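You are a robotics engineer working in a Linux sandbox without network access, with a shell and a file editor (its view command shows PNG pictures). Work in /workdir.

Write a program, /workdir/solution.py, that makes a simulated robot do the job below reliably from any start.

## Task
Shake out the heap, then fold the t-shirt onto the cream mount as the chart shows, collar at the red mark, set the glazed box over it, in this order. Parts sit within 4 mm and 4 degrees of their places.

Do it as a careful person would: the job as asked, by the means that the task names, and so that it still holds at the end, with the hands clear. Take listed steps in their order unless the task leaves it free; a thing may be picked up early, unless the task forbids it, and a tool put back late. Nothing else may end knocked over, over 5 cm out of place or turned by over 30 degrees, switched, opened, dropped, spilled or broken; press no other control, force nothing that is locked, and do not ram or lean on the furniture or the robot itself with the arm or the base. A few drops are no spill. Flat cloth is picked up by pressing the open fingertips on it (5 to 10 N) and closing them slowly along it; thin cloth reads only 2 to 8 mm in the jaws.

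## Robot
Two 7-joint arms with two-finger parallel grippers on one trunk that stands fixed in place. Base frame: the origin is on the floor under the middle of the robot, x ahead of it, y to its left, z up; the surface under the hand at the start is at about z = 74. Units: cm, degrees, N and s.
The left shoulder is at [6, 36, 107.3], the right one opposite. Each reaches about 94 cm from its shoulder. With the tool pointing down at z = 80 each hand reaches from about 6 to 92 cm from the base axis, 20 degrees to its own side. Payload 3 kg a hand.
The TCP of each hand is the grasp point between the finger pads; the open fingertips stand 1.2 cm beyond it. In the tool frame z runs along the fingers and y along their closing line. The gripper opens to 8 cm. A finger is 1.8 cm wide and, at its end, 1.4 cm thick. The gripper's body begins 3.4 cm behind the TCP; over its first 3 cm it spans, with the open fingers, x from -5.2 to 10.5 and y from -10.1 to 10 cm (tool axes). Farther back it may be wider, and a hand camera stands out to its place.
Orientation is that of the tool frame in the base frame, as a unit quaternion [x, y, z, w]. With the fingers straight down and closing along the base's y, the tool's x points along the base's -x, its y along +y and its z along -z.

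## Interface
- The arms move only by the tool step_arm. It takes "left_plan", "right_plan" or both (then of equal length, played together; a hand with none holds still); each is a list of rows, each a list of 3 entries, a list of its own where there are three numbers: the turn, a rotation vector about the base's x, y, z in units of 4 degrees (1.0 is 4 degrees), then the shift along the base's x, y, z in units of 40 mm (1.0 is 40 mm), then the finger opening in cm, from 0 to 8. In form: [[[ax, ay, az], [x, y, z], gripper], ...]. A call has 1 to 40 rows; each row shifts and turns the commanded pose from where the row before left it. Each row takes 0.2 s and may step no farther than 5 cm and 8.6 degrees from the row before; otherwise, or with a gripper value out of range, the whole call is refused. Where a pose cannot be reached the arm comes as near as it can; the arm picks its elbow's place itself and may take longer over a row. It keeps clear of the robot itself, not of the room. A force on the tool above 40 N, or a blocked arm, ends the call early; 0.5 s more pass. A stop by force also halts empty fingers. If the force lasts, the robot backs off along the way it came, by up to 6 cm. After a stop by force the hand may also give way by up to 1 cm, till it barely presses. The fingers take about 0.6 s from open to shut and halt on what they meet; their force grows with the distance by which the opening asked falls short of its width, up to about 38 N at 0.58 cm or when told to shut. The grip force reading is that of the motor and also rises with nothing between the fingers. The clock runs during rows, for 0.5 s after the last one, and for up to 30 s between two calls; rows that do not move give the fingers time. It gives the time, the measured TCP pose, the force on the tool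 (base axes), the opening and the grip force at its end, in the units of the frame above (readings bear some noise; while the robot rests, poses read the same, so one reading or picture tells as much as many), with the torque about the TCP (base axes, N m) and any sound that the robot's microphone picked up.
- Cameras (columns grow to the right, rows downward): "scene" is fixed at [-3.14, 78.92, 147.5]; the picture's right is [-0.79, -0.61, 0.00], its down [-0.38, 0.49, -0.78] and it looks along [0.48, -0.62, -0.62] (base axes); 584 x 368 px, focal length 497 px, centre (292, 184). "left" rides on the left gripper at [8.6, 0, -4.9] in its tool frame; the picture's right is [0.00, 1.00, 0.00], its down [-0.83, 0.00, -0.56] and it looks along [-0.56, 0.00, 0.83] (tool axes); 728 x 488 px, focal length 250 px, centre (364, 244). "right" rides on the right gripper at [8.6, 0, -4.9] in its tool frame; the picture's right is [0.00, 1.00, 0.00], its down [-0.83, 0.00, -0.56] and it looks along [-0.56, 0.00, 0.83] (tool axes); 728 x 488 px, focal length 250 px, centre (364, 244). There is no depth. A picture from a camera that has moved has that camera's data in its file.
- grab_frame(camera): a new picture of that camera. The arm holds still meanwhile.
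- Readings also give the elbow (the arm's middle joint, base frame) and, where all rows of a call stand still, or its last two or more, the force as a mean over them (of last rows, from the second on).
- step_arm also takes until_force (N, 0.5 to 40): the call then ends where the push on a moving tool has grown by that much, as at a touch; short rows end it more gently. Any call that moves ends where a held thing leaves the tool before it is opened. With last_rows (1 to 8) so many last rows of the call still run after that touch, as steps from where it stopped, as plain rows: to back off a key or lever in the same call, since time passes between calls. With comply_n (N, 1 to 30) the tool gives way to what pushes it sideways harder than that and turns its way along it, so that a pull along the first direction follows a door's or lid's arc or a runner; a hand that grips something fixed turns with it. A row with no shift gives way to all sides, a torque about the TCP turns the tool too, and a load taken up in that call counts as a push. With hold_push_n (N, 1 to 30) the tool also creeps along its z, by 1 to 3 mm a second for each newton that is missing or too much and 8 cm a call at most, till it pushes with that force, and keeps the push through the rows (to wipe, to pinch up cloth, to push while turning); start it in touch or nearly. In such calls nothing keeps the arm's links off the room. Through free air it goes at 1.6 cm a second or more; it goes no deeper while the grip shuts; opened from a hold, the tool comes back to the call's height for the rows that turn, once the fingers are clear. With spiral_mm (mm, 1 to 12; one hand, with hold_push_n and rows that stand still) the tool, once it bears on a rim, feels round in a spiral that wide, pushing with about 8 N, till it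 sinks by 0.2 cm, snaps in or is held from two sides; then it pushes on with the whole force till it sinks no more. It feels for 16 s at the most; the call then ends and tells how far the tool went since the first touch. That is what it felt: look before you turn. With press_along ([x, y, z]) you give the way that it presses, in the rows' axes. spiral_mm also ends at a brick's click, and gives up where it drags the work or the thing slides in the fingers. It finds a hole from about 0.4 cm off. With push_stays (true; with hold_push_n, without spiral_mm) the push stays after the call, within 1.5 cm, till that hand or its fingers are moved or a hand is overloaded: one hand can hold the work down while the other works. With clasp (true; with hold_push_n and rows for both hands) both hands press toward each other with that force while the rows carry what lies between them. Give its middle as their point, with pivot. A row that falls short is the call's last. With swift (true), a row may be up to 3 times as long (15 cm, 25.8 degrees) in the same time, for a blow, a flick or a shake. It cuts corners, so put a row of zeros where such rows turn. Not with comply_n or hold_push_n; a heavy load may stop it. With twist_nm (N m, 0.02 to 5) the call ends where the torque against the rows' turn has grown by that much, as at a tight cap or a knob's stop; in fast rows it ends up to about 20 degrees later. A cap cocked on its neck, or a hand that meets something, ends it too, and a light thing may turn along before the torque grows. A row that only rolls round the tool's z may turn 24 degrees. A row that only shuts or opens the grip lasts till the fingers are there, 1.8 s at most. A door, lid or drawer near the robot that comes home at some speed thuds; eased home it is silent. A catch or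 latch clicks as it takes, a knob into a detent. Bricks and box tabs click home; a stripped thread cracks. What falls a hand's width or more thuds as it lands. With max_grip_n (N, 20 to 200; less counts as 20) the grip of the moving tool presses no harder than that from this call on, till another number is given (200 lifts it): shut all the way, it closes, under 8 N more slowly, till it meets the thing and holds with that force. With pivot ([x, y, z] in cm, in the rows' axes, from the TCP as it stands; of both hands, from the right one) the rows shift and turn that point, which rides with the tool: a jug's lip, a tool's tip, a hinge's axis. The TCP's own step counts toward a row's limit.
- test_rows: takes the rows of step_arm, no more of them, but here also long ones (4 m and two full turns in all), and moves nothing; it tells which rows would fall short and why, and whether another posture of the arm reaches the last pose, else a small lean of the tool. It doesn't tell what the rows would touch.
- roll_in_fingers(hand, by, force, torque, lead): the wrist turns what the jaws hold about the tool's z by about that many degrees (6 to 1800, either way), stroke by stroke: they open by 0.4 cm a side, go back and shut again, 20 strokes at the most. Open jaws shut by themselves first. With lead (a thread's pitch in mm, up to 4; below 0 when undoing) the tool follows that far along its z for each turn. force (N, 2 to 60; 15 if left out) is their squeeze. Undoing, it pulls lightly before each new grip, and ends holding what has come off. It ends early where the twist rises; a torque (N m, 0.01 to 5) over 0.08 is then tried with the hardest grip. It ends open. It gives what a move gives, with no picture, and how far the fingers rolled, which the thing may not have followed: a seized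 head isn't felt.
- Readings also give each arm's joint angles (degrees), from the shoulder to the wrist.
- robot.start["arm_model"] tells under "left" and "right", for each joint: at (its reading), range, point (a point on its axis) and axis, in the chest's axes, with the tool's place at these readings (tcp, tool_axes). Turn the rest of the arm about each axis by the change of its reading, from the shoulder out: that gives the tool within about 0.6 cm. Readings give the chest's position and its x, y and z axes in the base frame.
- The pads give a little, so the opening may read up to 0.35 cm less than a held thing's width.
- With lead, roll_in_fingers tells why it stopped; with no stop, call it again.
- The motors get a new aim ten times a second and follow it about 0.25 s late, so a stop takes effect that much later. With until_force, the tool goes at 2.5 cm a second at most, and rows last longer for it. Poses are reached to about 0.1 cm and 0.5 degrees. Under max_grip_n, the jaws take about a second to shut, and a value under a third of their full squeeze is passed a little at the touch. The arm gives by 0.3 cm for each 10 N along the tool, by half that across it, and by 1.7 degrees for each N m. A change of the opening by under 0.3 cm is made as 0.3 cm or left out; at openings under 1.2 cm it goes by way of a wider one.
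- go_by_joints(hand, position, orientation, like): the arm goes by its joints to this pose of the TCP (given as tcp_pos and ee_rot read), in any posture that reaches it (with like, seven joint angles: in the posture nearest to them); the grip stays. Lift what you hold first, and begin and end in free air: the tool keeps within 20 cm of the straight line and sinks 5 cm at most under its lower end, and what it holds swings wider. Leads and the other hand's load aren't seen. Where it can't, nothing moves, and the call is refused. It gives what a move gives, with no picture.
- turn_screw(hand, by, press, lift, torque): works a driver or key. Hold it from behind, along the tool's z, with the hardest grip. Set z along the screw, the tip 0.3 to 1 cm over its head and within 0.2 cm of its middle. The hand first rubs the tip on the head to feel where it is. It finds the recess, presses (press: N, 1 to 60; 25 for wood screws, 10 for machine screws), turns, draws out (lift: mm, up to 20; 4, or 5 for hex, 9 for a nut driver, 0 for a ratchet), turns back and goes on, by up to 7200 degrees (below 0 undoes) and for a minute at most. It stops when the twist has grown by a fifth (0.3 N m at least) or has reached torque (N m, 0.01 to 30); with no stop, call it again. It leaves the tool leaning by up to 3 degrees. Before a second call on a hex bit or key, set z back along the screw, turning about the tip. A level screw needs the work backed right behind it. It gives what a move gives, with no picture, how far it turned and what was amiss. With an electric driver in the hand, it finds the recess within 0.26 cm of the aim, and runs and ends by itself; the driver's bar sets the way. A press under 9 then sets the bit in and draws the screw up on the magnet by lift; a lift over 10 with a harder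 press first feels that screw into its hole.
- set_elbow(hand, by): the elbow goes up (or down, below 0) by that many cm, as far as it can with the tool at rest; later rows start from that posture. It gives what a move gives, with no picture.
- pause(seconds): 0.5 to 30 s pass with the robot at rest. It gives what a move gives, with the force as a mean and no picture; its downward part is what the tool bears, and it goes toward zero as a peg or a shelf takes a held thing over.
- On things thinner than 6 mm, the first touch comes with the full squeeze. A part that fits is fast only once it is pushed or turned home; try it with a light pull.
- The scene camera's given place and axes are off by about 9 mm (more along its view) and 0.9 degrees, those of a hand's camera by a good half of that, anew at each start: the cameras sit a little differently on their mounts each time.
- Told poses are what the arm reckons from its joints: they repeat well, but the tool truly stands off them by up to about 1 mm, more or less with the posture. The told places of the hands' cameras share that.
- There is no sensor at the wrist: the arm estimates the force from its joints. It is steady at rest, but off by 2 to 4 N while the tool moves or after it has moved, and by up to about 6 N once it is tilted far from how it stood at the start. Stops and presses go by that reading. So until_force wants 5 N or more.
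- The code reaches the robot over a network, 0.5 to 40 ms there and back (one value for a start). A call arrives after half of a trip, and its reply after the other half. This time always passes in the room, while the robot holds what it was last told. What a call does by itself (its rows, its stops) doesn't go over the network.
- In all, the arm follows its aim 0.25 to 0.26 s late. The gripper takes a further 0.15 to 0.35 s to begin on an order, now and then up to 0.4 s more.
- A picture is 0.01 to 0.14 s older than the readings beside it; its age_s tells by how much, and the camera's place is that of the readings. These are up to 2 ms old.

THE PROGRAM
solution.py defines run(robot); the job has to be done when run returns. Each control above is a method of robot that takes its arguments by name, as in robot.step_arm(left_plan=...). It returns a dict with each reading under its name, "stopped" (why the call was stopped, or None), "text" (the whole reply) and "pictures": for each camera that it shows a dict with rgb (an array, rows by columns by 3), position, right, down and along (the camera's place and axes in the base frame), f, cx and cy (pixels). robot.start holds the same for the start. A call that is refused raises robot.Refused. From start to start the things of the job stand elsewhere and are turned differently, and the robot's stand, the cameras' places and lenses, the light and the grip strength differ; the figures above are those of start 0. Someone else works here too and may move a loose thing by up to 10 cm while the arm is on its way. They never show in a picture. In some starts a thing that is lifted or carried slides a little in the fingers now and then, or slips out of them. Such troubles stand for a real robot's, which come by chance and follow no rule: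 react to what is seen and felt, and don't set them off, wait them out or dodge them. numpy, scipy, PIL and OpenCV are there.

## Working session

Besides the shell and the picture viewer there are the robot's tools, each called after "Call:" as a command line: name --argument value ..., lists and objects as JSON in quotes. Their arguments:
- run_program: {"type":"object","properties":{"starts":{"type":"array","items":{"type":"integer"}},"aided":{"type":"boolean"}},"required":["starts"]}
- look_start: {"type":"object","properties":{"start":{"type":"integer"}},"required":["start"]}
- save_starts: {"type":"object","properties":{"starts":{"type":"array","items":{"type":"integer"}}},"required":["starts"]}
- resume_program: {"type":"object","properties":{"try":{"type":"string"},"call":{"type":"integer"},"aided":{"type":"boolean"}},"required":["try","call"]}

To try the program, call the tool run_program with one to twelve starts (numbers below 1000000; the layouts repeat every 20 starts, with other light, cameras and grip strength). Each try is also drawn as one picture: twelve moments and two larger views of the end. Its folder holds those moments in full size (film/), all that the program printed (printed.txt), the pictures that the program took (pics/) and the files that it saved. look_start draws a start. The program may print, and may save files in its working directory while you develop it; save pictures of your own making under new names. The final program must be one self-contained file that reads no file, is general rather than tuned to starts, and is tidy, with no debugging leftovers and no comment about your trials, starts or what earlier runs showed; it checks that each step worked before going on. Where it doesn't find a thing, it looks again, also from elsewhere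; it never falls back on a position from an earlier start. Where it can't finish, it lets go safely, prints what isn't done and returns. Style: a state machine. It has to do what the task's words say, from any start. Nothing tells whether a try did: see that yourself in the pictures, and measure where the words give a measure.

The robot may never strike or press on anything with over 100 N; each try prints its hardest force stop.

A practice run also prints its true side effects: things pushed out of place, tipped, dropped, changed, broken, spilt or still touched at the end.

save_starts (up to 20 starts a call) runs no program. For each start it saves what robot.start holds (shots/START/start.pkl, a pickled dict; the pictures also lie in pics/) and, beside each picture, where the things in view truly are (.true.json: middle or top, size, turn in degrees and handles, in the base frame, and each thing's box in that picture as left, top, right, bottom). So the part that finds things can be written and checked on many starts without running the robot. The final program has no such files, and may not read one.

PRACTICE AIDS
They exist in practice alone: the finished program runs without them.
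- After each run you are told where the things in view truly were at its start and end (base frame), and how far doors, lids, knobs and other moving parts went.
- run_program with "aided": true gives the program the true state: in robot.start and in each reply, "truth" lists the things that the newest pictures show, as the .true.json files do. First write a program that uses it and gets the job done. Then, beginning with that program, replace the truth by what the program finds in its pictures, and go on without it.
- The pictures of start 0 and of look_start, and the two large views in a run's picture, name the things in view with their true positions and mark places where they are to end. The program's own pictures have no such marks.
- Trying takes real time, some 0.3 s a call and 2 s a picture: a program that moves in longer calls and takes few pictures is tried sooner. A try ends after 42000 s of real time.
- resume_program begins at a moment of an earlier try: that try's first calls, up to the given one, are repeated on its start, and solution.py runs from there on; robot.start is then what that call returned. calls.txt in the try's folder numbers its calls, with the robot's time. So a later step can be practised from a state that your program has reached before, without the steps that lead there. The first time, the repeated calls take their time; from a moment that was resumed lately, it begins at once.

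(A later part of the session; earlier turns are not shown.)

```bash
cd /workdir; cat src/c_cloth.py src/d_move.py
```

```text
# ---------------------------------------------------------------- the shirt in pictures

SHIRT_LENGTH = 33.0
SHIRT_HALF_WIDTH = 12.3
SHIRT_TOP = ((0, 32.0), (4.2, 33.0), (12.3, 29.0))  # neck, collar and shoulder: across from the middle, up from the hem
FOLDED_SIZE = (18.0, 15.0)


def cloth_masks(view, z):
    """The shirt and the star on its front, on the fine grid, and the cells that the picture covers."""
    colours, inside = view.sample(at(FINE.points, z))
    red, green, blue = np.moveaxis(np.log(colours), -1, 0)
    yellow = 2 * green - red - blue
    wood = inside & (red - blue > 0.3) & (yellow < 0.33)
    cloth = inside & (yellow > np.median(yellow[wood]) + 0.22) & (red - blue > 0.7)
    cloth = cv2.morphologyEx(cloth.astype(np.uint8), cv2.MORPH_OPEN, np.ones((3, 3), np.uint8))
    beside = cv2.morphologyEx(cloth, cv2.MORPH_CLOSE, np.ones((31, 31), np.uint8)) > 0
    star = inside & beside & (blue - red > 0.28) & (colours[..., 2] > 45)
    return cv2.morphologyEx(cloth | star, cv2.MORPH_CLOSE, np.ones((3, 3), np.uint8)) > 0, star, inside


class Shape:
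    """The shirt as it is seen from above, in front of a given x."""

    def __init__(self, view, z, far):
        cloth, star, inside = cloth_masks(view, z)
        self.mask = binary_fill_holes(largest(cloth & (FINE.points[..., 0] < far)))
        self.area, self.star = (self.mask.sum() * FINE.cell ** 2, (star & self.mask).sum() * FINE.cell ** 2)
        self.whole = self.area > 60 and inside[binary_dilation(self.mask, iterations=3)].all()
        if self.area > 0:
            self.points, self.outline = FINE.points[self.mask], FINE.outline(self.mask)
            self.centre = self.points.mean(axis=0)

    def corner(self, direction, near=None, radius=4.0):
        """The outline's farthest point in a direction, and the way in which the cloth points there."""
        points = self.outline if near is None else self.outline[norm(self.outline - near) < radius]
        reach = points @ heading(direction)
        tip = points[reach.argmax()]
        tip = points[(reach > reach.max() - 0.25) & (norm(points - tip) < 2)].mean(axis=0)
        return tip, angle_of(tip - self.points[norm(self.points - tip) < 5].mean(axis=0))

    def ends(self):
        """The two corners that lie farthest apart."""
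        hull = self.outline[ConvexHull(self.outline).vertices]
        a, b = hull[list(np.unravel_index(norm(hull[:, None] - hull).argmax(), (len(hull),) * 2))]
        return self.corner(angle_of(a - b), a), self.corner(angle_of(b - a), b)

    def hem(self):
        """The two corners of a straight edge as long as the hem, with square sides, and its outward direction."""
        ring = self.outline
        bends = cv2.approxPolyDP(ring.astype(np.float32), 0.45, True)[:, 0]
        bends = [int(norm(ring - bend).argmin()) for bend in bends]
        best_error, best = 1.0, None
        for first, last in permutations(bends, 2):
            a, b = ring[first], ring[last]
            width = norm(b - a)
            if abs(width - 2 * SHIRT_HALF_WIDTH) > 3.2:
                continue
            frame = Rect((a + b) / 2, angle_of(b - a), (width, 0), TABLE)
            local = frame.local(np.roll(ring, -first, axis=0))
            inward = np.sign(frame.local(self.centre)[1])
            edge, rest = np.split(local * [1, inward], [(last - first) % len(ring)])
            sides = [part[:np.argmax(norm(part - part[0]) > 5.5) + 1] for part in (rest, rest[::-1])]
            slants = [angle_of((side[-1] - side[len(side) // 4]) * [sign, 1]) - 90 for side, sign in zip(sides, (1, -1))]
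            error = max(np.abs(edge[:, 1]).max() / 1.6, np.abs(slants).max() / 30, abs(sum(slants)) / 42)
            error += abs(width - 2 * SHIRT_HALF_WIDTH) / 12
            if error < best_error:
                best_error, best = error, (a, b, frame.yaw - 90 * inward)
        if not best:
            return None
        a, b, outward = best
        diagonals = [outward + wrap(angle_of(p - q) - outward) / 2 for p, q in ((a, b), (b, a))]
        return [(self.corner(d, p)[0], d) for p, d in zip((a, b), diagonals)], outward

    def distance(self, points):
        """How far points lie outside the outline; below zero inside."""
        if not hasattr(self, "field"):
            self.field = FINE.cell * (distance_transform_edt(~self.mask) - distance_transform_edt(self.mask))
        return map_coordinates(self.field, ((points - FINE.origin) / FINE.cell).T, order=1, mode="nearest")

    def extent(self, frame, axis, low, high):
        """The least and the greatest place of the cloth along one of the frame's axes, within a band of the other."""
        local = frame.local(self.points)
        band = local[(local[:, 1 - axis] >= low) & (local[:, 1 - axis] <= high), axis]
        return (band.min(), band.max()) if len(band) else (np.nan, np.nan)


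def fit_shirt(shape, folds, yaw=0.0):
    """Fits the shirt's outline, without the sleeves and with the sides folded as given (side: distance).

    Returns its frame (origin at the middle of the hem, first axis toward the collar), by how much
    the hem falls short, and the misfit of the top, of the sides and of the hem.
    """
    halves = {side: folds.get(side, SHIRT_HALF_WIDTH) for side in (1, -1)}
    across = np.arange(1.0 - min(halves[-1], 11), min(halves[1], 11) - 0.9, 0.5)
    top = np.column_stack([np.interp(np.abs(across), *zip(*SHIRT_TOP)), across])
    hem = np.column_stack([np.zeros_like(across), across])
    sides = np.array([(v, side * half) for side, half in halves.items() for v in np.arange(4, 28 if side in folds else 15, 0.5)])
    weights = np.where(np.abs(sides[:, 1]) < SHIRT_HALF_WIDTH, 0.4, 1.0)

    def parts(p):
        frame = Rect(p[:2], p[2], (0, 0), TABLE)
        return [shape.distance(frame.world(points)) for points in (top, sides, hem + [p[3], 0])]

    def errors(p):
        on_top, on_sides, on_hem = parts(p)
        return np.concatenate([on_top, weights * on_sides, 0.4 * on_hem, [0.1 * p[3]]])

    p = [*(shape.centre - 16.5 * heading(yaw) - (halves[1] - halves[-1]) * 0.65 * heading(yaw + 90)), yaw, 0.0]
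    for scale in (2.0, 0.5):
        p = least_squares(errors, p, loss="soft_l1", f_scale=scale, x_scale=[1, 1, 4, 1]).x
    return Rect(p[:2], p[2], (0, 0), TABLE), p[3], [np.percentile(np.abs(part), 85) for part in parts(p)]


def fit_packet(shape, yaw, z):
    """The rectangle that a folded shirt fills, and by how much the cloth sticks out of it."""
    rect = Rect(shape.centre, yaw, (0, 0), z)
    for _ in range(3):
        half = np.ptp(rect.local(shape.points), axis=0) / 2
        along, across = np.linspace(-0.7, 0.6, 14) * half[0], np.linspace(-0.7, 0.7, 14) * half[1]
        sides = np.array([shape.extent(rect, 1, v - 0.3, v + 0.3) for v in along])
        ends = np.array([shape.extent(rect, 0, u - 0.3, u + 0.3) for u in across])
        low = np.array([np.nanmedian(ends[:, 0]), np.nanmedian(sides[:, 0])])
        high = np.array([np.nanpercentile(ends[:, 1], 75), np.nanmedian(sides[:, 1])])
        slope = theilslopes(np.nan_to_num(sides.mean(axis=1)), along)[0]
        rect = Rect(rect.world((low + high) / 2), rect.yaw + math.degrees(slope), tuple(high - low), z)
    return rect, (np.abs(rect.local(shape.outline)) - np.array(rect.size) / 2).max()


def local_shift(shape, view, point, z):
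    """How far the cloth round a point lies from where the shape has it, by a close view; None if it looks otherwise."""
    cloth, _, inside = cloth_masks(view, z)
    row, column = np.round((point - FINE.origin) / FINE.cell).astype(int)
    size, reach = 18, 12

    def patch(image, half):
        return np.pad(image, half)[row:row + 2 * half + 1, column:column + 2 * half + 1].astype(np.float32)

    seen = patch(inside, size + reach) * (2 * patch(cloth, size + reach) - 1)
    agreement = cv2.matchTemplate(seen, 2 * patch(shape.mask, size) - 1, cv2.TM_CCORR) / (2 * size + 1) ** 2
    shifts = (np.moveaxis(np.indices(agreement.shape), 0, -1) - reach) * FINE.cell
    best = np.unravel_index((agreement - 0.025 * norm(shifts)).argmax(), agreement.shape)
    return shifts[best] if agreement[best] > 0.55 and norm(shifts[best]) < 2.2 else None


# ---------------------------------------------------------------- motion

def pose(xy, z, yaw, pitch=0.0, roll=0.0):
    return np.array([xy[0], xy[1], z, yaw, pitch, roll], float)


def moved(start, x=0.0, y=0.0, z=0.0):
    return start + [x, y, z, 0, 0, 0]


def camera_over(xy, z, yaw=0.0, pitch=22.0):
    """The pose that puts a hand's camera at this place, with the fingers out of its view of what is below."""
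    return pose(xy, z, yaw, pitch) - np.append(tool(yaw, pitch).apply([8.6, 0, -4.9]), [0, 0, 0])


def within_reach(hand, wish):
    """The pose, drawn toward the shoulder where the arm would be stretched."""
    out = wish[:3] - tool(*wish[3:]).apply([0, 0, 20.7]) - (6, 36 * SIDE[hand], 107.3)
    return moved(wish, *(out[:2] * min(0.0, math.sqrt(76 ** 2 - out[2] ** 2) / norm(out[:2]) - 1)))


class Arms:
    """Queues rows for both hands and plays them. A pose is x, y, z, yaw, pitch and roll."""

    def __init__(self, robot):
        self.robot, self.reading = robot, robot.start
        self.pose = {hand: np.zeros(6) for hand in HANDS}
        self.gap = {hand: min(8.0, self.read(hand, "finger_gap")) for hand in HANDS}
        self.forget()

    def read(self, hand, name):
        return self.reading[f"{hand}_{name}"]

    def forget(self):
        """Drops the queued rows and goes on from where the hands are."""
        self.rows, self.used = [], set()
        for hand in HANDS:
            yaw, roll, pitch = (Rot.from_quat(self.read(hand, "ee_rot")) * tool().inv()).as_euler("ZXY", degrees=True)
            self.pose[hand] = np.array([*self.read(hand, "tcp_pos"), wrap(yaw, near=self.pose[hand][3]), pitch, roll])

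    def row(self, poses, gap=None):
        entry = {}
        for hand in HANDS:
            old, new = self.pose[hand], poses.get(hand, self.pose[hand])
            if gap is not None and hand in poses:
                self.gap[hand] = float(gap)
            turn = (tool(*new[3:]) * tool(*old[3:]).inv()).as_rotvec(degrees=True)
            entry[hand] = [(turn / 4).tolist(), ((new[:3] - old[:3]) / 4).tolist(), self.gap[hand]]
            self.pose[hand] = new
        self.rows.append(entry)
        self.used |= set(poses)
        return self

    def line(self, poses, gap=None, step=7.0, turn=16.0):
        starts = {hand: self.pose[hand] for hand in poses}
        changes = {hand: poses[hand] - starts[hand] for hand in poses}
        rows = max(math.ceil(max(norm(c[:3]) / step, norm(c[3:]) / turn, 0.5)) for c in changes.values())
        for share in np.arange(1, rows + 1) / rows:
            self.row({hand: starts[hand] + share * changes[hand] for hand in poses}, gap)
        return self

    def shift(self, hands, gap=None, step=7.0, **by):
        return self.line({hand: moved(self.pose[hand], **by) for hand in hands}, gap, step)

    def still(self, hands, gap=None, rows=1):
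        for _ in range(rows):
            self.row({hand: self.pose[hand] for hand in hands}, gap)
        return self

    def plans(self, rows):
        return {f"{hand}_plan": [row[hand] for row in rows] for hand in self.used}

    def reachable(self):
        return "fall short" not in self.robot.test_rows(**self.plans(self.rows[:40]))["text"]

    def play(self, **options):
        """Runs the queued rows; raises Trouble where they are stopped or the hands don't arrive."""
        goals = {hand: self.pose[hand] for hand in self.used}
        self.send(options)
        if not options and self.missed(goals):
            self.line(goals, step=3.0, turn=6.0).send({})
            if self.missed(goals):
                raise Trouble("a hand did not reach its place")

    def missed(self, goals):
        return any(norm((self.pose[h] - goal)[:3]) > 1.2 or norm((self.pose[h] - goal)[3:]) > 5 for h, goal in goals.items())

    def send(self, options):
        try:
            for first in range(0, len(self.rows), 40):
                plans = self.plans(self.rows[first:first + 40])
                swift = any(norm(turn) > 2.14 or norm(shift) > 1.24 for plan in plans.values() for turn, shift, _ in plan)
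                self.reading = self.robot.step_arm(**plans, **options, **({"swift": True} if swift else {}))
                if self.reading["stopped"]:
                    raise Trouble(self.reading["stopped"])
        except self.robot.Refused as refusal:
            raise Trouble(str(refusal)) from refusal
        finally:
            self.forget()
```

```bash
cd /workdir; cat src/e_job.py; cat dev/hooks.py dev/exp_b2.py dev/mk.sh
```

```text
# ---------------------------------------------------------------- the job

CARRY_PITCH = 10.0  # leaning the hand keeps the elbow from folding to its limit


def grip_height(pitch):
    """How far above the rim the TCP stays, so that the inner finger clears the glass."""
    return 0.15 + 0.8 * math.sin(math.radians(pitch))


class Job:
    """Each state is a method that does one step, checks it and returns the next state."""

    def __init__(self, robot):
        self.robot, self.arms = robot, Arms(robot)
        self.fix = {hand: np.zeros(6) for hand in HANDS}

    # ---- looking

    def view(self, hand):
        return View(self.robot.grab_frame(camera=hand)["pictures"][hand], self.fix[hand])

    def travel(self, poses, gap=None):
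        """Queues a way to these poses that stays above what stands on the table."""
        arms, safe = self.arms, TABLE + 13
        low = [hand for hand in poses if arms.pose[hand][2] < safe - 1]
        if low:
            arms.line({hand: moved(arms.pose[hand], z=safe - arms.pose[hand][2]) for hand in low}, step=4.5)
        arms.line({hand: moved(p, z=max(0.0, safe - p[2])) for hand, p in poses.items()}, gap)
        if any(p[2] < safe for p in poses.values()):
            arms.line(poses, step=4.5)
        return arms

    def look(self, hand, where, gap=8, **others):
        self.travel({hand: within_reach(hand, where), **others}, gap).still([hand]).send({})
        return self.view(hand)

    def look_at(self, hand, xy, height, **others):
        """A picture from above a place; one that is far off is seen aslant."""
        ahead = max(0.0, xy[0] - 56)
        return self.look(hand, camera_over((xy[0] - ahead, xy[1]), TABLE + height, pitch=22 - ahead / 2), **others)

    def find(self, hand, finder, near, height, name):
        """Looks for a rectangle from above a place, then from round about it; returns it and the view."""
        for offset in ((0, 0), (4, 12), (4, -12), (-8, 0)):
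            view = self.look_at(hand, np.add(near, offset), height)
            rect = finder(view)
            if rect:
                return rect, view
        raise Trouble(f"the {name} is not to be seen")

    def calibrate(self, hand, finder, near, name):
        """Learns how the hand's camera sits from four views of a rectangle; returns that and the views."""
        rect, first = self.find(hand, finder, near, 44, name)
        views = [first] + [self.look(hand, camera_over(rect.centre + offset, rect.z + height, -SIDE[hand] * yaw))
                           for yaw, height, offset in ((170, 31, (2, -6)), (85, 25, (5, 0)), (0, 31, (-3, 7)))]
        rects = [fit_rect(view, rect, sides=4) or finder(view) for view in views]
        found = all(rects) and fit_camera(views, [replace(r, yaw=wrap(r.yaw, 180, rect.yaw)) for r in rects])
        if not found:
            raise Trouble(f"the {hand} camera's views do not agree")
        self.fix[hand] = found[0]
        return found[1], views

    def survey(self):
        starts = {"left": (45, 55), "right": (45, -8)}
        self.travel({hand: camera_over(xy, TABLE + 44) for hand, xy in starts.items()}, gap=8).play()
        self.mount, _ = self.calibrate("left", find_mount, starts["left"], "mount")
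        self.box, views = self.calibrate("right", find_box, starts["right"], "box")
        self.front, self.right, self.back = table_edges(views)
        self.middle = max(self.right + 25, 0.0)
        self.bay = np.array([self.front + 30, self.right + 12])
        return self.park_box

    # ---- the box

    def grip_wall(self, hand, box, facing, pitch=0.0):
        """Takes the rim in the middle of the wall that faces this way; returns the box as last seen."""
        arms = self.arms

        def grip(seen, lift, lean):
            normal = wrap(seen.yaw, 90, facing)
            depth = np.abs(seen.axes @ heading(normal)) @ seen.size / 2 - BOX_WALL / 2
            return pose(seen.centre + depth * heading(normal), seen.z + grip_height(pitch) + lift, normal - 90, lean)

        box = fit_rect(self.look(hand, grip(box, 5, 28), gap=4), box, sides=2)
        if not box:
            raise Trouble("the box is no longer where it was seen")
        arms.line({hand: grip(box, 3, pitch)}).still([hand]).play()
        arms.line({hand: grip(box, 0, pitch)}, step=0.7).still([hand]).still([hand], gap=0).play()
        if abs(arms.read(hand, "finger_gap") - BOX_WALL) > 0.4:
            raise Trouble("the rim is not between the fingers")
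        return box

    def slide_box(self, hand, box, route):
        """Slides the gripped box through (centre, turn from its first yaw) waypoints, tipped a little so it can't jam."""
        start, arm = self.arms.pose[hand], self.arms.pose[hand][:2] - box.centre
        here, tip = np.append(box.centre, 0.0), np.array([0, 0, 0.75, 0, 0, 2.0])
        self.arms.line({hand: start + tip}, step=0.4)
        for centre, turn in route:
            there = np.append(centre, turn)
            rows = math.ceil(max(norm((there - here)[:2]) / 2.5, abs(there[2] - here[2]) / 7, 0.5))
            for x, y, angle in np.linspace(here, there, rows + 1)[1:]:
                xy = [x, y] + norm(arm) * heading(angle_of(arm) + angle)
                self.arms.row({hand: pose(xy, start[2], start[3] + angle, start[4]) + tip})
            here = there
        self.arms.still([hand]).line({hand: self.arms.pose[hand] - 0.85 * tip}, step=0.4).play()
        if self.arms.read(hand, "finger_gap") < 0.6:
            raise Trouble("the box slipped from the fingers")
        self.box = replace(box, centre=here[:2], yaw=box.yaw + here[2])

    def leave_box(self, hand):
        self.arms.still([hand], gap=3.5).shift([hand], z=5, step=2.5).play()

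    def park_box(self):
        """Slides the box into the far right corner, long wall to the robot: that frees the table for the shirt."""
        corner = np.array([self.back - BOX_SIZE[1] / 2 - 2, self.bay[1]])
        box, view = self.find("right", find_box, self.box.centre, 38, "box")
        self.box, askew = box, wrap(90 - box.yaw, 180)
        if box.centre[0] > corner[0] - 2.5 and box.centre[1] < corner[1] + 5:
            view = self.look("right", camera_over((self.front + 22, self.middle - 5), TABLE + 42, pitch=10))
            self.far = free_depth(view, self.front, self.right + 3, self.middle + 28)
            return self.shake_out
        if box.centre[0] > self.bay[0] + 4 or (norm(box.centre - self.bay) < 3 and abs(askew) < 10):
            box = self.grip_wall("right", box, 180)
            askew = wrap(askew, 90)
            self.slide_box("right", box, [((box.centre[0], corner[1]), askew), (corner, askew)])
        else:
            facing = wrap(box.yaw, 90, 100)
            box = self.grip_wall("right", box, facing)
            turn = wrap(askew, 180, 135 - facing)
            clear, square = (box.centre[0], min(box.centre[1], self.bay[1] + 3)), max(0, 90 - facing)
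            route = [(clear, 0), (clear, square), (self.bay, square), (self.bay, turn)]
            self.slide_box("right", box, route + [(corner, turn)] if facing + turn > 135 else route)
        self.leave_box("right")
        return self.park_box

    def fetch_box(self):
        """Slides the box out of its corner to where the left hand can take its long wall."""
        box, _ = self.find("right", find_box, self.box.centre, 38, "box")
        self.box = box
        if box.centre[0] > self.front + 26 and box.centre[1] < self.bay[1] + 12:
            facing = wrap(box.yaw, 90, 180 if box.centre[0] > self.bay[0] + 4 else 110)
            box = self.grip_wall("right", box, facing)
            turn = 90 - facing
            route = [(self.bay, 0), (self.bay, turn), (self.bay + [-11, 3], turn), (self.bay + [-12, 14], turn)]
            self.slide_box("right", box, route)
            self.leave_box("right")
        return self.set_box

    def tilted(self, foot, z, yaw, angle):
        """The left hand's pose when the box stands on its right lower edge, whose middle is at foot."""
        rim = [0, BOX_SIZE[1] - BOX_WALL / 2, BOX_HEIGHT + grip_height(CARRY_PITCH)]
        offset = (about(UP, yaw) * about([1, 0, 0], angle)).apply(rim)
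        return {"left": pose(foot + offset[:2], z + offset[2], yaw, CARRY_PITCH, angle)}

    def set_box(self):
        """The rim gives too little hold to carry the box level: it is tipped up, carried hanging and tipped down."""
        arms, steep = self.arms, 70
        self.travel({"right": pose((self.front + 20, self.right - 18), TABLE + 32, 20)}).play()
        mount = self.mount = self.find("left", find_mount, self.mount.centre, 31, "mount")[0]
        self.box, _ = self.find("left", find_box, self.box.centre, 38, "box")
        box = self.grip_wall("left", self.box, wrap(self.box.yaw, 180) + 90, CARRY_PITCH)
        yaw = wrap(mount.yaw, 180)
        across = heading(yaw + 90)
        beside = mount.centre - 27 * across - 3 * heading(yaw)
        self.slide_box("left", box, [(beside, wrap(yaw - box.yaw, 180))])
        foot, seat = beside - across * BOX_SIZE[1] / 2, mount.centre - across * BOX_SIZE[1] / 2
        for angle in (1.5, 4, 8, *range(13, steep, 6), steep):
            arms.row(self.tilted(foot, TABLE - 0.15 * min(1, angle / 8), yaw, angle))
        arms.play()
        arms.line(self.tilted(foot, BACK_TOP + 1, yaw, steep), step=0.7)
        arms.line(self.tilted(seat + 0.3 * across, BACK_TOP + 1, yaw, steep), step=2.0).play()
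        for angle in (*range(steep, 10, -4), 8, 6):
            height, inward = np.interp(angle, [25, 58, steep], [-0.2, 0, 0.7]), np.interp(angle, [10, 30], [0, 0.3])
            arms.row(self.tilted(seat + inward * across, BACK_TOP + height, yaw, angle))
        arms.play()
        self.seat_box(seat, yaw)
        return self.check_box

    def seat_box(self, seat, yaw):
        """Stirs the slightly tipped box in a shrinking spiral, so that it drops round the mount, and lowers it."""
        arms = self.arms
        for share in np.linspace(0, 1, 20):
            arms.row(self.tilted(seat + (0.5 - 0.35 * share) * heading(-90 + 855 * share), BACK_TOP - 0.2, yaw, 6))
        for angle in (6, 4.5, 3, 2, 1, 0.4, 0.4):
            arms.row(self.tilted(seat, BACK_TOP - 0.2 * angle / 6, yaw, angle))
        arms.play()
        self.leave_box("left")
        self.box = Rect(seat + heading(yaw + 90) * BOX_SIZE[1] / 2, yaw, BOX_SIZE, BACK_TOP + BOX_HEIGHT)

    def check_box(self):
        views = [self.look("left", camera_over(self.box.centre + offset, self.box.z + 24)) for offset in ((-4, 8), (4, 0), (-4, -8))]
        self.box, heights = rim_heights(views, self.box)
        print("   seated?", self.box.centre.round(2), round(self.box.yaw, 2), heights.round(2))
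        return None


# ================================================================ development hooks
import os, re, time
START = int(re.search(r"start(\d+)", os.getcwd()).group(1)) if "start" in os.getcwd() else -1
T0 = time.time()
TRUTH = {}


def truth(name):
    return next((t for n, t in TRUTH.items() if name in n), None)


def say(job, *a):
    print("t=%.1f w=%d" % (job.arms.reading["time"], time.time() - T0), *a, flush=True)


def hands_line(arms, hands=HANDS):
    return " | ".join("%s %s F%s g%.2f/%.0f" % (h[0], np.round(arms.pose[h], 1).tolist(), arms.read(h, "contact_force"), arms.read(h, "finger_gap"), arms.read(h, "finger_force")) for h in HANDS if h in hands)


class Spy:
    def __init__(self, robot):
        self.robot, self.start, self.Refused, self.calls = robot, robot.start, robot.Refused, 0
        self.log = open("log.txt", "w")
        for t in robot.start.get("truth") or []:
            TRUTH[t["name"]] = t

    def __getattr__(self, name):
        def call(**kw):
            self.calls += 1
            r = getattr(self.robot, name)(**kw)
            for t in r.get("truth") or []:
                TRUTH[t["name"]] = t
            if name == "grab_frame":
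                self.log.write("%d frame %s %s\n" % (self.calls, kw["camera"], [{k: v for k, v in t.items() if k in ("centre", "yaw", "tilt", "own_corners", "neck", "lies_open", "top_z", "corners")} for t in r.get("truth") or [] if "chart" not in t["name"] and "tray" not in t["name"] and "back" not in t["name"]]))
            elif name == "test_rows":
                self.log.write("%d test %s\n" % (self.calls, r["text"][:300]))
            else:
                notes = [l for l in r["text"].split("\n") if not re.match(r"(time|left_|right_|chest)", l)]
                self.log.write("%d t=%.1f w=%d n=%d %s %s %s\n" % (self.calls, r["time"], time.time() - T0, len(kw.get("left_plan") or kw.get("right_plan") or []), [k for k in kw if "plan" not in k], " | ".join("%s %s F%s M%s g%.2f/%.0f J%s" % (h[0], r[h + "_tcp_pos"], r[h + "_contact_force"], r[h + "_moment"], r[h + "_finger_gap"], r[h + "_finger_force"], np.round(r[h + "_joint angles"]).astype(int).tolist()) for h in HANDS if h + "_plan" in kw), notes or ""))
            self.log.flush()
            return r
        return call


class Dev(Job):
    def shake_out(self):
        m = np.array(truth("cream")["centre"])
        say(self, "mount err", (self.mount.centre - m[:2]).round(2), round(self.mount.yaw, 2), "box err", (self.box.centre - truth("glazed")["centre"][:2]).round(2), "fix", self.fix["left"].round(1), self.fix["right"].round(1))
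        say(self, "table", self.front - m[0], self.right - m[1], round(self.back - m[0], 1), "far", round(self.far - m[0], 1), "true", round(truth("chart")["centre"][0] - 9.65 - m[0], 1), "box", (self.box.centre - m[:2]).round(1))
        a, hc = self.arms, truth("shirt")["centre"]
        if START in (0, 1):
            y, yaw = (11.3, 90) if START == 0 else (17, 45)
            P = lambda x, z: {h: pose((x, SIDE[h] * y), z, -yaw * SIDE[h]) for h in HANDS}
            self.travel(P(44, 88), gap=4).play()
            for x, z in [(x, 88) for x in np.arange(41, 24, -1.0)] + [(25, z) for z in (85, 82, 79, 82, 85, 88)] + [(x, 88) for x in np.arange(26.5, 52, 1.5)]:
                t = a.reading["time"]
                a.line(P(x, z)).play()
                self.robot.log.write("SW %.1f %.0f dt %.2f %s %s\n" % (x, z, a.reading["time"] - t, np.round(a.read("left", "joint angles")).astype(int).tolist(), np.round(a.read("right", "joint angles")).astype(int).tolist()))
            self.travel({"right": pose((40, -20), 105, 0)}).play()
        self.travel({"left": pose(hc, 90, 0)}, gap=6).line({"left": pose(hc, 77.5, 0)}, step=4).still(["left"], gap=0)
        a.line({"left": pose(hc, 108, 0)}).line({"left": pose(m[:2] + (0, 5), 108, 0)}).line({"left": pose((min(m[0] + 28, 72), m[1] + 8), 105, 0)}).line({"left": pose((min(m[0] + 28, 72), m[1] + 8), 87, 0)}).still(["left"], gap=6)
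        a.line({"left": pose(m[:2] + (10, 0), 108, 0)}).play()
        return self.fetch_box


def run(robot):
    job = Dev(Spy(robot))
    state, troubles = job.survey, 0
    while state:
        try:
            name, state = state.__name__, state()
            say(job, name, "done")
        except Trouble as e:
            say(job, "TROUBLE", state.__name__, e, hands_line(job.arms))
            troubles += 1
            if troubles > 3 or "no longer" not in str(e):
                job.view("left"); job.view("right")
                return
#!/bin/bash
cd /workdir; cat src/*.py dev/hooks.py dev/$1 > solution.py; python3 -m pyflakes solution.py 2>/dev/null; python3 -c "import ast;ast.parse(open('solution.py').read())"; date
```

```bash
cd /workdir; cat dev/mock.py; cat dev/kin.py
```

```text
"""Offline stand-in: kinematic hands, a PBD shirt, a painted world. For logic checks only."""
import sys, os, pickle, json, math, time
import numpy as np, cv2
from PIL import Image
from scipy.spatial import Delaunay
from scipy.spatial.transform import Rotation as Rot
from off import truth as load_truth
H = ('left', 'right'); SH = {'left': np.array([6, 36, 107.3]), 'right': np.array([6, -36, 107.3])}
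HALF = [(0, 0), (12.3, 0), (12.3, 9), (11.8, 18.5), (14.4, 16.8), (19.2, 22.6), (12.3, 29), (4.2, 33), (0, 32)]
OUT = np.array(HALF + [(-u, v) for u, v in HALF[-2:0:-1]], np.float32)
def inside(poly, p): return cv2.pointPolygonTest(poly, (float(p[0]), float(p[1])), True)

class Cloth:
    def __init__(self):
        pts = []
        for a, b in zip(OUT, np.roll(OUT, -1, 0)):
            n = max(1, round(np.linalg.norm(b - a) / 2)); pts += [a + (b - a) * k / n for k in range(n)]
        pts += [(u + (j % 2), v) for j, v in enumerate(np.arange(1.8, 33, 1.75)) for u in np.arange(-20, 20, 2.0) if inside(OUT, (u + (j % 2), v)) > 1.1]
        self.uv = np.array(pts, float)
        self.tri = np.array([t for t in Delaunay(self.uv).simplices if inside(OUT, self.uv[t].mean(0)) > 0.05])
        E = {}
        for t in self.tri:
            for k in range(3): E.setdefault(tuple(sorted((t[k], t[(k + 1) % 3]))), []).append(t[(k + 2) % 3])
        self.groups = self.colour(list(E)); self.bend = np.array([v for v in E.values() if len(v) == 2])
        self.bl = np.linalg.norm(self.uv[self.bend[:, 0]] - self.uv[self.bend[:, 1]], axis=1)
        self.x = np.c_[self.uv, np.full(len(self.uv), 74.1)]; self.v = np.zeros_like(self.x); self.air = np.zeros(len(self.x)); self.pins = {}; self.awake = 0; self.t = 0
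        near = lambda p: int(np.linalg.norm(self.uv - p, axis=1).argmin())
        self.marks = [near(p) for p in ((-12.3, 0), (12.3, 0), (-19.2, 22.6), (19.2, 22.6), (0, 32))]
    def colour(self, E):
        G = []
        for e in E:
            for g, used in G:
                if e[0] not in used and e[1] not in used: g.append(e); used |= set(e); break
            else: G.append(([e], set(e)))
        return [(np.array(g)[:, 0], np.array(g)[:, 1], np.linalg.norm(self.uv[np.array(g)[:, 0]] - self.uv[np.array(g)[:, 1]], axis=1)) for g, _ in G]
    def step(self, dt, frames, floor):
        self.t += dt
        x0 = self.x; x = x0 + (self.v * 0.97 + [0, 0, -981 * dt]) * dt; fz = floor(x0) + 0.1
        push = np.zeros(len(x))
        for it in range(3):
            d = x[self.bend[:, 1]] - x[self.bend[:, 0]]; L = np.sqrt((d * d).sum(1)) + 1e-6; c = d * (0.006 * (1 - self.bl / L))[:, None]
            np.add.at(x, self.bend[:, 0], c); np.add.at(x, self.bend[:, 1], -c)
            for a, b, l in self.groups:
                d = x[b] - x[a]; k = 1 - l / (np.sqrt((d * d).sum(1)) + 1e-6); c = d * (np.where(k > 0, 0.5, 0.2) * k)[:, None]; x[a] += c; x[b] -= c
            for h, (idx, off, tether) in self.pins.items():
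                p, R = frames[h]; d = x - p; L = np.sqrt((d * d).sum(1)) + 1e-6; x = p + d * np.minimum(1, tether / L)[:, None]; x[idx] = p + off @ R.T
            pen = np.maximum(fz - x[:, 2], 0); push += pen; x[:, 2] += pen
            d = x[:, :2] - x0[:, :2]; L = np.sqrt((d * d).sum(1)) + 1e-9; x[:, :2] -= d * np.minimum(1, 0.8 * pen / L)[:, None]
        self.v = (x - x0) / dt; self.x = x; self.air[x[:, 2] > fz + 0.8] = self.t
    def pinch(self, h, p, R, width):
        l = (self.x - p) @ R
        idx = np.where((abs(l[:, 0]) < 1.4) & (abs(l[:, 1]) < width / 2 + 1.0) & (l[:, 2] > -1.5) & (l[:, 2] < 2.2))[0]
        if not len(idx): return 0
        off = l[idx] * [1, 0.1, 0] + np.c_[np.zeros((len(idx), 2)), np.minimum(1.0, abs(l[idx, 1]) - width / 2 + 1.0)]
        self.pins[h] = (idx, off, np.linalg.norm(self.uv[:, None] - self.uv[idx], axis=2).min(1) * 1.02 + 1.6); return min(0.3 + 0.05 * len(idx), 1.0)

class Mock:
    class Refused(Exception): pass
    def __init__(self, s, out=None, flat=None):
        self.start = pickle.load(open(f'/workdir/shots/{s % 20}/start.pkl', 'rb')); self.rng = rng = np.random.default_rng(s); self.out = out
        T = load_truth(s); self.m = m = np.array(T['cream mount']['centre']); self.t = 0.0; self.calls = 0; self.awake_t = 0
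        self.chart = np.array(T['folding chart']['centre'] if 'folding chart' in T else m + [26, -35, 12])[:2]
        b = T.get('glazed box') or {'centre': m + [0, -63, 0], 'yaw': 20}
        self.box = [np.array([*b['centre'][:2], 74.0]), Rot.from_euler('z', b['yaw'] + 90, degrees=True)]; self.held = None
        self.p = {h: np.array(self.start[h + '_tcp_pos']) for h in H}; self.r = {h: Rot.from_quat(self.start[h + '_ee_rot']) for h in H}
        self.g = {h: 8.0 for h in H}; self.wide = dict(self.g); self.thick = {h: 0 for h in H}; self.said = set()
        self.c = c = Cloth()
        if flat is not None: c.x = flat(c.uv, m); return
        R = Rot.random(random_state=s).as_matrix(); p0 = m + [1, -33, 35]; i = rng.integers(len(c.x)); c.x = (c.x - c.x[i]) @ R.T + p0
        c.pins['x'] = (np.array([i]), np.zeros((1, 3)), np.linalg.norm(c.uv - c.uv[i], axis=1))
        for k in range(400):
            if k == 340: c.pins.clear()
            f = max(0, k - 120) / 220
            c.step(0.01, {'x': (p0 + [5 * math.cos(9 * f), 5 * math.sin(9 * f), -33 * min(f, 1)], np.eye(3))}, self.floor)
        c.x[:, :2] += m[:2] + [1, -33] - c.x[:, :2].mean(0)
    def floor(self, x):
        d = abs(x[:, :2] - self.m[:2])
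        return np.where((d < [11, 9.5]).all(1), 75.5, np.where((x[:, 0] < self.m[0] - 21) & (x[:, 2] < 73) | (x[:, 0] < self.m[0] - 21.5), 40, 74.0))
    def truth(self):
        c = self.c; b = self.box; k = c.x[c.marks].round(1).tolist()
        return [{'name': 'cream mount', 'centre': self.m.tolist(), 'yaw': -90}, {'name': 'folding chart', 'centre': [*self.chart, 87.3], 'yaw': -90},
                {'name': 'glazed box', 'centre': (b[0] + b[1].apply([0, 0, 3.5])).round(2).tolist(), 'yaw': round(b[1].as_euler('ZXY', degrees=True)[0] - 90, 1), 'tilt': 0},
                {'name': 'baby t-shirt', 'centre': c.x.mean(0).round(1).tolist(), 'own_corners': k[:4], 'neck': k[4], 'lies_open': 0, 'top_z': round(c.x[:, 2].max(), 1)}]
    def state(self, text=''):
        d = {'stopped': None, 'text': text, 'time': self.t, 'pictures': {}}
        for h in H:
            d.update({h + '_tcp_pos': self.p[h].round(2).tolist(), h + '_ee_rot': self.r[h].as_quat().tolist(), h + '_contact_force': [0, 0, 0], h + '_moment': [0, 0, 0],
                      h + '_finger_gap': max(self.g[h], self.thick[h]), h + '_finger_force': 0, h + '_joint angles': [0] * 7})
        return d
    def warn(self, kind, *a):
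        if (kind, self.calls) not in self.said: self.said.add((kind, self.calls)); print('      MOCK', self.calls, kind, *a)
    def body(self, h, p, r):
        loc = [(x, y, z) for x in (-5.2, 3, 10.5) for y in (-10, -5, 0, 5, 10) for z in (-3.4, -6.4) if abs(y) < 6 or x < 4] + [(5.5 * math.cos(a), 5.5 * math.sin(a), z) for a in np.arange(8) * 0.785 for z in (-12, -20, -27)]
        return p + r.apply(loc)
    def problems(self, P, R):
        out = []
        for h in H:
            F = np.linalg.norm(P[h] - R[h].apply([0, 0, 20.7]) - SH[h])
            if F > 78: out.append(f'{h} out of reach {P[h].round(0)}')
        if np.linalg.norm((P['left'] + R['left'].apply([0, 0, -20.7]) - P['right'] - R['right'].apply([0, 0, -20.7]))) < 11: out.append('wrists meet')
        for h, o in (H, H[::-1]):
            l = R[o].inv().apply(self.body(h, P[h], R[h]) - P[o])
            if ((l[:, 0] > -5.2) & (l[:, 0] < np.where(abs(l[:, 1]) < 5, 10.5, 3.5)) & (abs(l[:, 1]) < 10) & (l[:, 2] < -3) & (l[:, 2] > -11)).any(): out.append(f'hands meet {P[h].round(0)} {P[o].round(0)}'); break
        return out
    def check(self):
        for t in self.problems(self.p, self.r): self.warn(t.split('[')[0], t)
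        for h in H:
            B = np.vstack([self.body(h, self.p[h], self.r[h]), self.p[h] + self.r[h].apply([[0, y * (self.g[h] / 2 + 1.4), 1.1] for y in (-1, 1)])]); d = B[:, :2] - self.chart; where = self.p[h].round(1)
            if ((abs(d[:, 1]) < 21) & (abs(d[:, 0]) < 9.65 * (100.5 - B[:, 2]) / 26.5)).any(): self.warn(h + ' hits chart', where)
            if (B[:, 2] < 73.7).any() or (B[:, 0] > self.m[0] + 41).any(): self.warn(h + ' hits table/wall', where)
            l = self.box[1].inv().apply(B[:-2] - self.box[0])
            if ((abs(l[:, :2]) < [12.4, 10.9]).all(1) & (l[:, 2] < 7) & (l[:, 2] > 0)).any(): self.warn(h + ' hits box', where)
            if self.held and self.held[0] == h:
                F = np.linalg.norm(self.p[h] - self.r[h].apply([0, 0, 20.7]) - SH[h])
                if F < 38: self.warn(h + ' elbow folds with box', where, round(F, 1))
                C = self.box[0] + self.box[1].apply([(x, y, 0) for x in np.linspace(-12.4, 12.4, 7) for y in np.linspace(-10.9, 10.9, 7)])
                if ((abs(C[:, :2] - self.chart) < [9.65, 21]).all(1)).any(): self.warn('box hits chart', self.box[0].round(1))
    def parse(self, plans, swift):
        assert plans and len({len(p) for p in plans.values()}) == 1 and 1 <= len(next(iter(plans.values()))) <= 40
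        for p in plans.values():
            json.dumps(p)
            for a, s, g in p:
                k = 3 if swift else 1
                assert np.linalg.norm(a) * 4 <= 8.6 * k and np.linalg.norm(s) * 4 <= 5 * k and 0 <= g <= 8, (a, s, g)
    def test_rows(self, left_plan=None, right_plan=None):
        P, R, bad = dict(self.p), dict(self.r), []
        for i in range(len(left_plan or right_plan)):
            for h, p in zip(H, (left_plan, right_plan)):
                if p: P[h] = P[h] + 4 * np.array(p[i][1]); R[h] = Rot.from_rotvec(4 * np.array(p[i][0]), degrees=True) * R[h]
            bad += self.problems(P, R)
        return {'text': f'rows would fall short {bad[0]}' if bad else 'every row is in reach', 'stopped': None}
    def advance(self, seconds, P0=None, R0=None):
        c = self.c; n = round(seconds / 0.01); self.t += seconds
        if c.pins: c.awake = 0.8
        if c.awake <= 0: return
        self.awake_t += seconds; c.awake -= seconds; P0 = P0 or self.p; R0 = R0 or self.r
        M = {h: (Rot.from_rotvec(np.outer(np.arange(1, n + 1) / n, (self.r[h] * R0[h].inv()).as_rotvec())) * R0[h]).as_matrix() for h in c.pins}
        for k in range(n): c.step(0.01, {h: (P0[h] + (self.p[h] - P0[h]) * (k + 1) / n, M[h][k]) for h in c.pins}, self.floor)
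    def step_arm(self, left_plan=None, right_plan=None, swift=False, hold_push_n=None, **kw):
        plans = {h: p for h, p in zip(H, (left_plan, right_plan)) if p}; self.parse(plans, swift); self.calls += 1
        assert not (swift and hold_push_n)
        if hold_push_n:
            for h in plans: self.p[h] = self.p[h] + self.r[h].apply([0, 0, self.p[h][2] - self.floor(self.p[h][None])[0] - 1.25]); self.t += 2
        for i in range(len(next(iter(plans.values())))):
            P0, R0 = dict(self.p), dict(self.r)
            for h, p in plans.items():
                a, s, g = p[i]; self.p[h] = self.p[h] + 4 * np.array(s); self.r[h] = Rot.from_rotvec(4 * np.array(a), degrees=True) * self.r[h]
                if g >= self.g[h] or self.p[h][2] > 79 and g > 0: self.wide[h] = g if g > 0 else self.wide[h]
                if g == 0 and self.g[h] > 0:
                    l = self.box[1].inv().apply(self.p[h] - self.box[0]); e = (abs(l[:2]) - [11.8, 10.3])
                    if abs(l[2] - 7.2) < 0.5 and abs(e.max()) < 1.2: self.held = (h, self.r[h].inv().apply(self.box[0] - self.p[h]), self.r[h].inv() * self.box[1]); self.thick[h] = 1.2
                    else: self.thick[h] = self.c.pinch(h, self.p[h], self.r[h].as_matrix(), self.wide[h])
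                if g > 1 and self.thick[h]:
                    self.thick[h] = 0; self.c.pins.pop(h, None); self.c.awake = 0.8
                    if self.held and self.held[0] == h: self.held = None
                self.g[h] = g
                if self.held and self.held[0] == h: self.box = [self.p[h] + self.r[h].apply(self.held[1]), self.r[h] * self.held[2]]
            self.advance(0.2, P0, R0); self.check()
        self.advance(0.5)
        return self.state()
    def pause(self, seconds):
        self.advance(seconds); return self.state()
    def grab_frame(self, camera):
        self.calls += 1
        if camera == 'scene': pic = dict(self.start['pictures']['scene'])
        else:
            r = self.r[camera]; pic = dict(position=self.p[camera] + r.apply([8.6, 0, -4.9]), right=r.apply([0, 1, 0]), down=r.apply([-0.829, 0, -0.559]), along=r.apply([-0.559, 0, 0.829]), f=250.2, cx=364, cy=244, age_s=0.05)
        pic['rgb'] = self.render(pic)
        if self.out:
            Image.fromarray(pic['rgb']).save(f'{self.out}/pics/{self.calls:03d}_{camera}.png', compress_level=1)
            json.dump({k: np.asarray(v).tolist() for k, v in pic.items() if k != 'rgb'}, open(f'{self.out}/pics/{self.calls:03d}_{camera}.json', 'w'))
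        return {'stopped': None, 'truth': self.truth(), 'pictures': {camera: pic}}
    def render(self, pic):
        S = 2; im = np.full((int(pic['cy']) * 2 * S, int(pic['cx']) * 2 * S, 3), 95, np.uint8); A = np.array([pic['right'], pic['down'], pic['along']]); m = self.m
        def poly(P, col):
            l = (np.asarray(P, float) - pic['position']) @ A.T
            if (l[:, 2] < 1).any():
                o = []
                for a, b in zip(l, np.roll(l, -1, 0)):
                    if a[2] >= 1: o.append(a)
                    if (a[2] >= 1) != (b[2] >= 1): o.append(a + (b - a) * (1 - a[2]) / (b[2] - a[2]))
                if len(o) < 3: return
                l = np.array(o)
            cv2.fillPoly(im, [np.round((S * (pic['f'] * l[:, :2] / l[:, 2:] + [pic['cx'], pic['cy']]) - 0.5) * 16).astype(np.int32)], [int(v) for v in col], shift=4)
        rect = lambda x0, x1, y0, y1, z: np.array([(x0, y0, z), (x1, y0, z), (x1, y1, z), (x0, y1, z)])
        poly(rect(-21, 40, -90, 30, -1) + m, (180, 148, 102)); poly(rect(-12.6, 12.6, -11.1, 11.1, -0.1) + m, (70, 48, 40)); poly(rect(-11, 11, -9.5, 9.5, 0.5) + m, (205, 192, 162))
        poly(np.array([(8.6, -0.9, 0.5), (8.6, 0.9, 0.5), (10.2, 0, 0.5)]) + m, (190, 40, 35))
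        cx, cy = self.chart; poly(rect(cx - 9.65, cx + 9.65, cy - 21, cy + 21, 74), (120, 120, 115)); poly([(cx - 9.65, cy - 21, 74), (cx - 9.65, cy + 21, 74), (cx, cy + 21, 100.5), (cx, cy - 21, 100.5)], (205, 203, 195))
        for y in (-14, 0, 14): poly([(cx - 9.65 + z * 0.364, cy + y + dy, 74 + z) for z, dy in ((3.5, -2), (3.5, 2), (9, 2), (9, -2))], (200, 160, 45))
        c = self.c; X = c.x[c.tri]; n = np.cross(X[:, 1] - X[:, 0], X[:, 2] - X[:, 0]); n /= np.linalg.norm(n, axis=1)[:, None] + 1e-9
        facing = ((pic['position'] - X.mean(1)) * n).sum(1) > 0; star = np.linalg.norm(c.uv[c.tri].mean(1) - (0, 22), axis=1) < 2.3
        for k in np.argsort(-np.linalg.norm(X.mean(1) - pic['position'], axis=1) * 0.02 + np.round(X[:, :, 2].mean(1) / 1.5) + 0.001 * c.air[c.tri].max(1)):
            poly(X[k], np.array((70, 90, 150) if star[k] and facing[k] else (172, 135, 52)) * (0.6 + 0.4 * abs(n[k, 2])))
        B = lambda P: self.box[0] + self.box[1].apply(P); O, I = rect(-12.4, 12.4, -10.9, 10.9, 7), rect(-11.2, 11.2, -9.7, 9.7, 7)
        for R_ in (I, O):
            for k in range(4): poly(B([R_[k], R_[k - 1], R_[k - 1] - [0, 0, 7], R_[k] - [0, 0, 7]]), (140, 138, 125))
        for k in range(4): poly(B([O[k], O[k - 1], I[k - 1], I[k]]), (215, 213, 205))
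        for h in H:
            W = lambda P: self.p[h] + self.r[h].apply(P); g = max(self.g[h], self.thick[h]) / 2
            for s in (-1, 1):
                poly(W([(0.9, s * (g + 0.7), -1), (0.9, s * (g + 2), -1), (0.9, s * 7.5, -4), (0.9, s * 5.5, -4)]), (150, 155, 160))
                for y in (g, g + 1.4): poly(W([(-0.9, s * y, -1), (0.9, s * y, -1), (0.9, s * y, 1.2), (-0.9, s * y, 1.2)]), (35, 35, 35))
                poly(W([(0.9, s * g, -1), (0.9, s * (g + 1.4), -1), (0.9, s * (g + 1.4), 1.2), (0.9, s * g, 1.2)]), (40, 40, 40))
            if np.linalg.norm(pic['position'] - self.p[h]) > 11:
                for z in (-4, -8, -12): poly(W(rect(-3, 3, -10, 10, z)), (200, 200, 200))
        im = cv2.resize(im, None, fx=1 / S, fy=1 / S, interpolation=cv2.INTER_AREA)
        return np.clip(im + self.rng.normal(0, 1.5, im.shape), 0, 255).astype(np.uint8)

def play(s, flat=None):
    import runpy, shutil
    out = f'/workdir/runs/mock_start{s}'; shutil.rmtree(out, ignore_errors=True); os.makedirs(out + '/pics'); os.chdir(out)
    M = Mock(s, out, flat); M.start['truth'] = M.truth(); t = time.time()
    runpy.run_path('/workdir/solution.py')['run'](M)
    print('== mock', s, 'sim %.0f s, awake %.0f s, real %.0f s, calls %d' % (M.t, M.awake_t, time.time() - t, M.calls), M.truth()[2]['centre'], M.truth()[2]['yaw'], M.m)
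    return M

if __name__ == '__main__':
    for s in sys.argv[1:]: play(int(s))
"""Offline arm model and a mock robot for dry runs."""
import pickle, numpy as np
from scipy.spatial.transform import Rotation as Rot
S = pickle.load(open('/workdir/shots/0/start.pkl', 'rb'))
M = S['arm_model']; CH = np.array([0, 0, 107.3])

def fk(h, q):
    m = M[h]; R = np.eye(3); t = np.zeros(3); pts = []; axs = []
    for a, p, q0, qi in zip(m['axis'], m['point'], m['at'], q):
        a = np.array(a); p = np.array(p)
        pts.append(R @ p + t + CH); axs.append(R @ a)
        Ri = Rot.from_rotvec(a / np.linalg.norm(a) * np.radians(qi - q0)).as_matrix()
        t = R @ (p - Ri @ p) + t; R = R @ Ri
    return R @ np.array(m['tcp']) + t + CH, R @ np.array(m['tool_axes']).T, np.array(pts), np.array(axs)

def ik(h, p, R, q, iters=30):
    q = np.array(q, float); rng = np.array(M[h]['range'])
    for _ in range(iters):
        x, Rx, pts, axs = fk(h, q)
        e = np.r_[p - x, 20 * Rot.from_matrix(R @ Rx.T).as_rotvec()]
        if np.linalg.norm(e) < 0.02: break
        J = np.vstack([np.cross(axs, x - pts).T, 20 * axs.T])
        mid = rng.mean(1); half = (rng[:, 1] - rng[:, 0]) / 2
        w = 1 - 0.97 * np.abs((q - mid) / half) ** 6
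        Jw = J * w
        Jp = Jw.T @ np.linalg.inv(Jw @ Jw.T + 4 * np.eye(6))
        dq = w * (Jp @ e)
        g = -((q - mid) / half) ** 5 * 0.03; g[2] += -0.002 * np.radians(q[2])
        dq += g - w * (Jp @ (J @ g))
        q = np.clip(q + np.degrees(np.clip(dq, -0.2, 0.2)), rng[:, 0], rng[:, 1])
    x, Rx, pts, axs = fk(h, q)
    return q, np.linalg.norm(p - x), np.degrees(Rot.from_matrix(R @ Rx.T).magnitude()), pts


class Mock:
    """Kinematic stand-in: follows rows, reports IK misses; truth comes from a callback."""
    class Refused(Exception): pass
    def __init__(self, s, truth=None, picture=None, verbose=True):
        import json, copy
        self.start = pickle.load(open(f'/workdir/shots/{s % 20}/start.pkl', 'rb'))
        T = {}
        for c in ('scene', 'left', 'right'):
            for t in json.load(open(f'/workdir/shots/{s % 20}/pics/000_{c}.true.json'))['things']: T[t['name']] = t
        self.T = T; self.truth = truth; self.picture = picture; self.t = 0.0
        self.p = {h: np.array(self.start[h + '_tcp_pos']) for h in ('left', 'right')}
        self.r = {h: Rot.from_quat(self.start[h + '_ee_rot']) for h in self.p}
        self.q = {h: np.array(self.start[h + '_joint angles']) for h in self.p}
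        self.g = {h: 8.0 for h in self.p}; self.calls = 0
    def state(self):
        d = {'stopped': None, 'text': '', 'time': self.t, 'pictures': {}}
        for h in self.p:
            d.update({h + '_tcp_pos': self.p[h].round(2).tolist(), h + '_ee_rot': self.r[h].as_quat().tolist(), h + '_contact_force': [0, 0, 0], h + '_moment': [0, 0, 0],
                      h + '_finger_gap': max(self.g[h], 0.4), h + '_finger_force': 0, h + '_joint angles': self.q[h].round().tolist()})
        return d
    def step_arm(self, left_plan=None, right_plan=None, swift=False, **kw):
        plans = {h: p for h, p in (('left', left_plan), ('right', right_plan)) if p}
        assert plans and len({len(p) for p in plans.values()}) == 1
        assert not (swift and 'hold_push_n' in kw)
        n = len(next(iter(plans.values()))); assert 1 <= n <= 40; self.calls += 1
        for i in range(n):
            for h, p in plans.items():
                a, s, g = p[i]; k = 3 if swift else 1
                assert np.linalg.norm(a) * 4 <= 8.6 * k and np.linalg.norm(s) * 4 <= 5 * k and 0 <= g <= 8, (h, p[i])
                self.p[h] = self.p[h] + 4 * np.array(s); self.r[h] = Rot.from_rotvec(4 * np.array(a), degrees=True) * self.r[h]; self.g[h] = g
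                self.q[h], e, an, pts = ik(h, self.p[h], self.r[h].as_matrix(), self.q[h], 12)
                if e > 0.5 or an > 2: print('      IK miss', h, self.p[h].round(1), round(e, 1), round(an), self.q[h].round())
            self.t += 0.2
        self.t += 0.5
        return self.state()
    def pause(self, seconds):
        self.t += seconds; return self.state()
    def grab_frame(self, camera):
        return {'stopped': None, 'truth': self.truth(self) if self.truth else list(self.T.values()), 'pictures': {camera: self.picture(self, camera)} if self.picture else {}}
```

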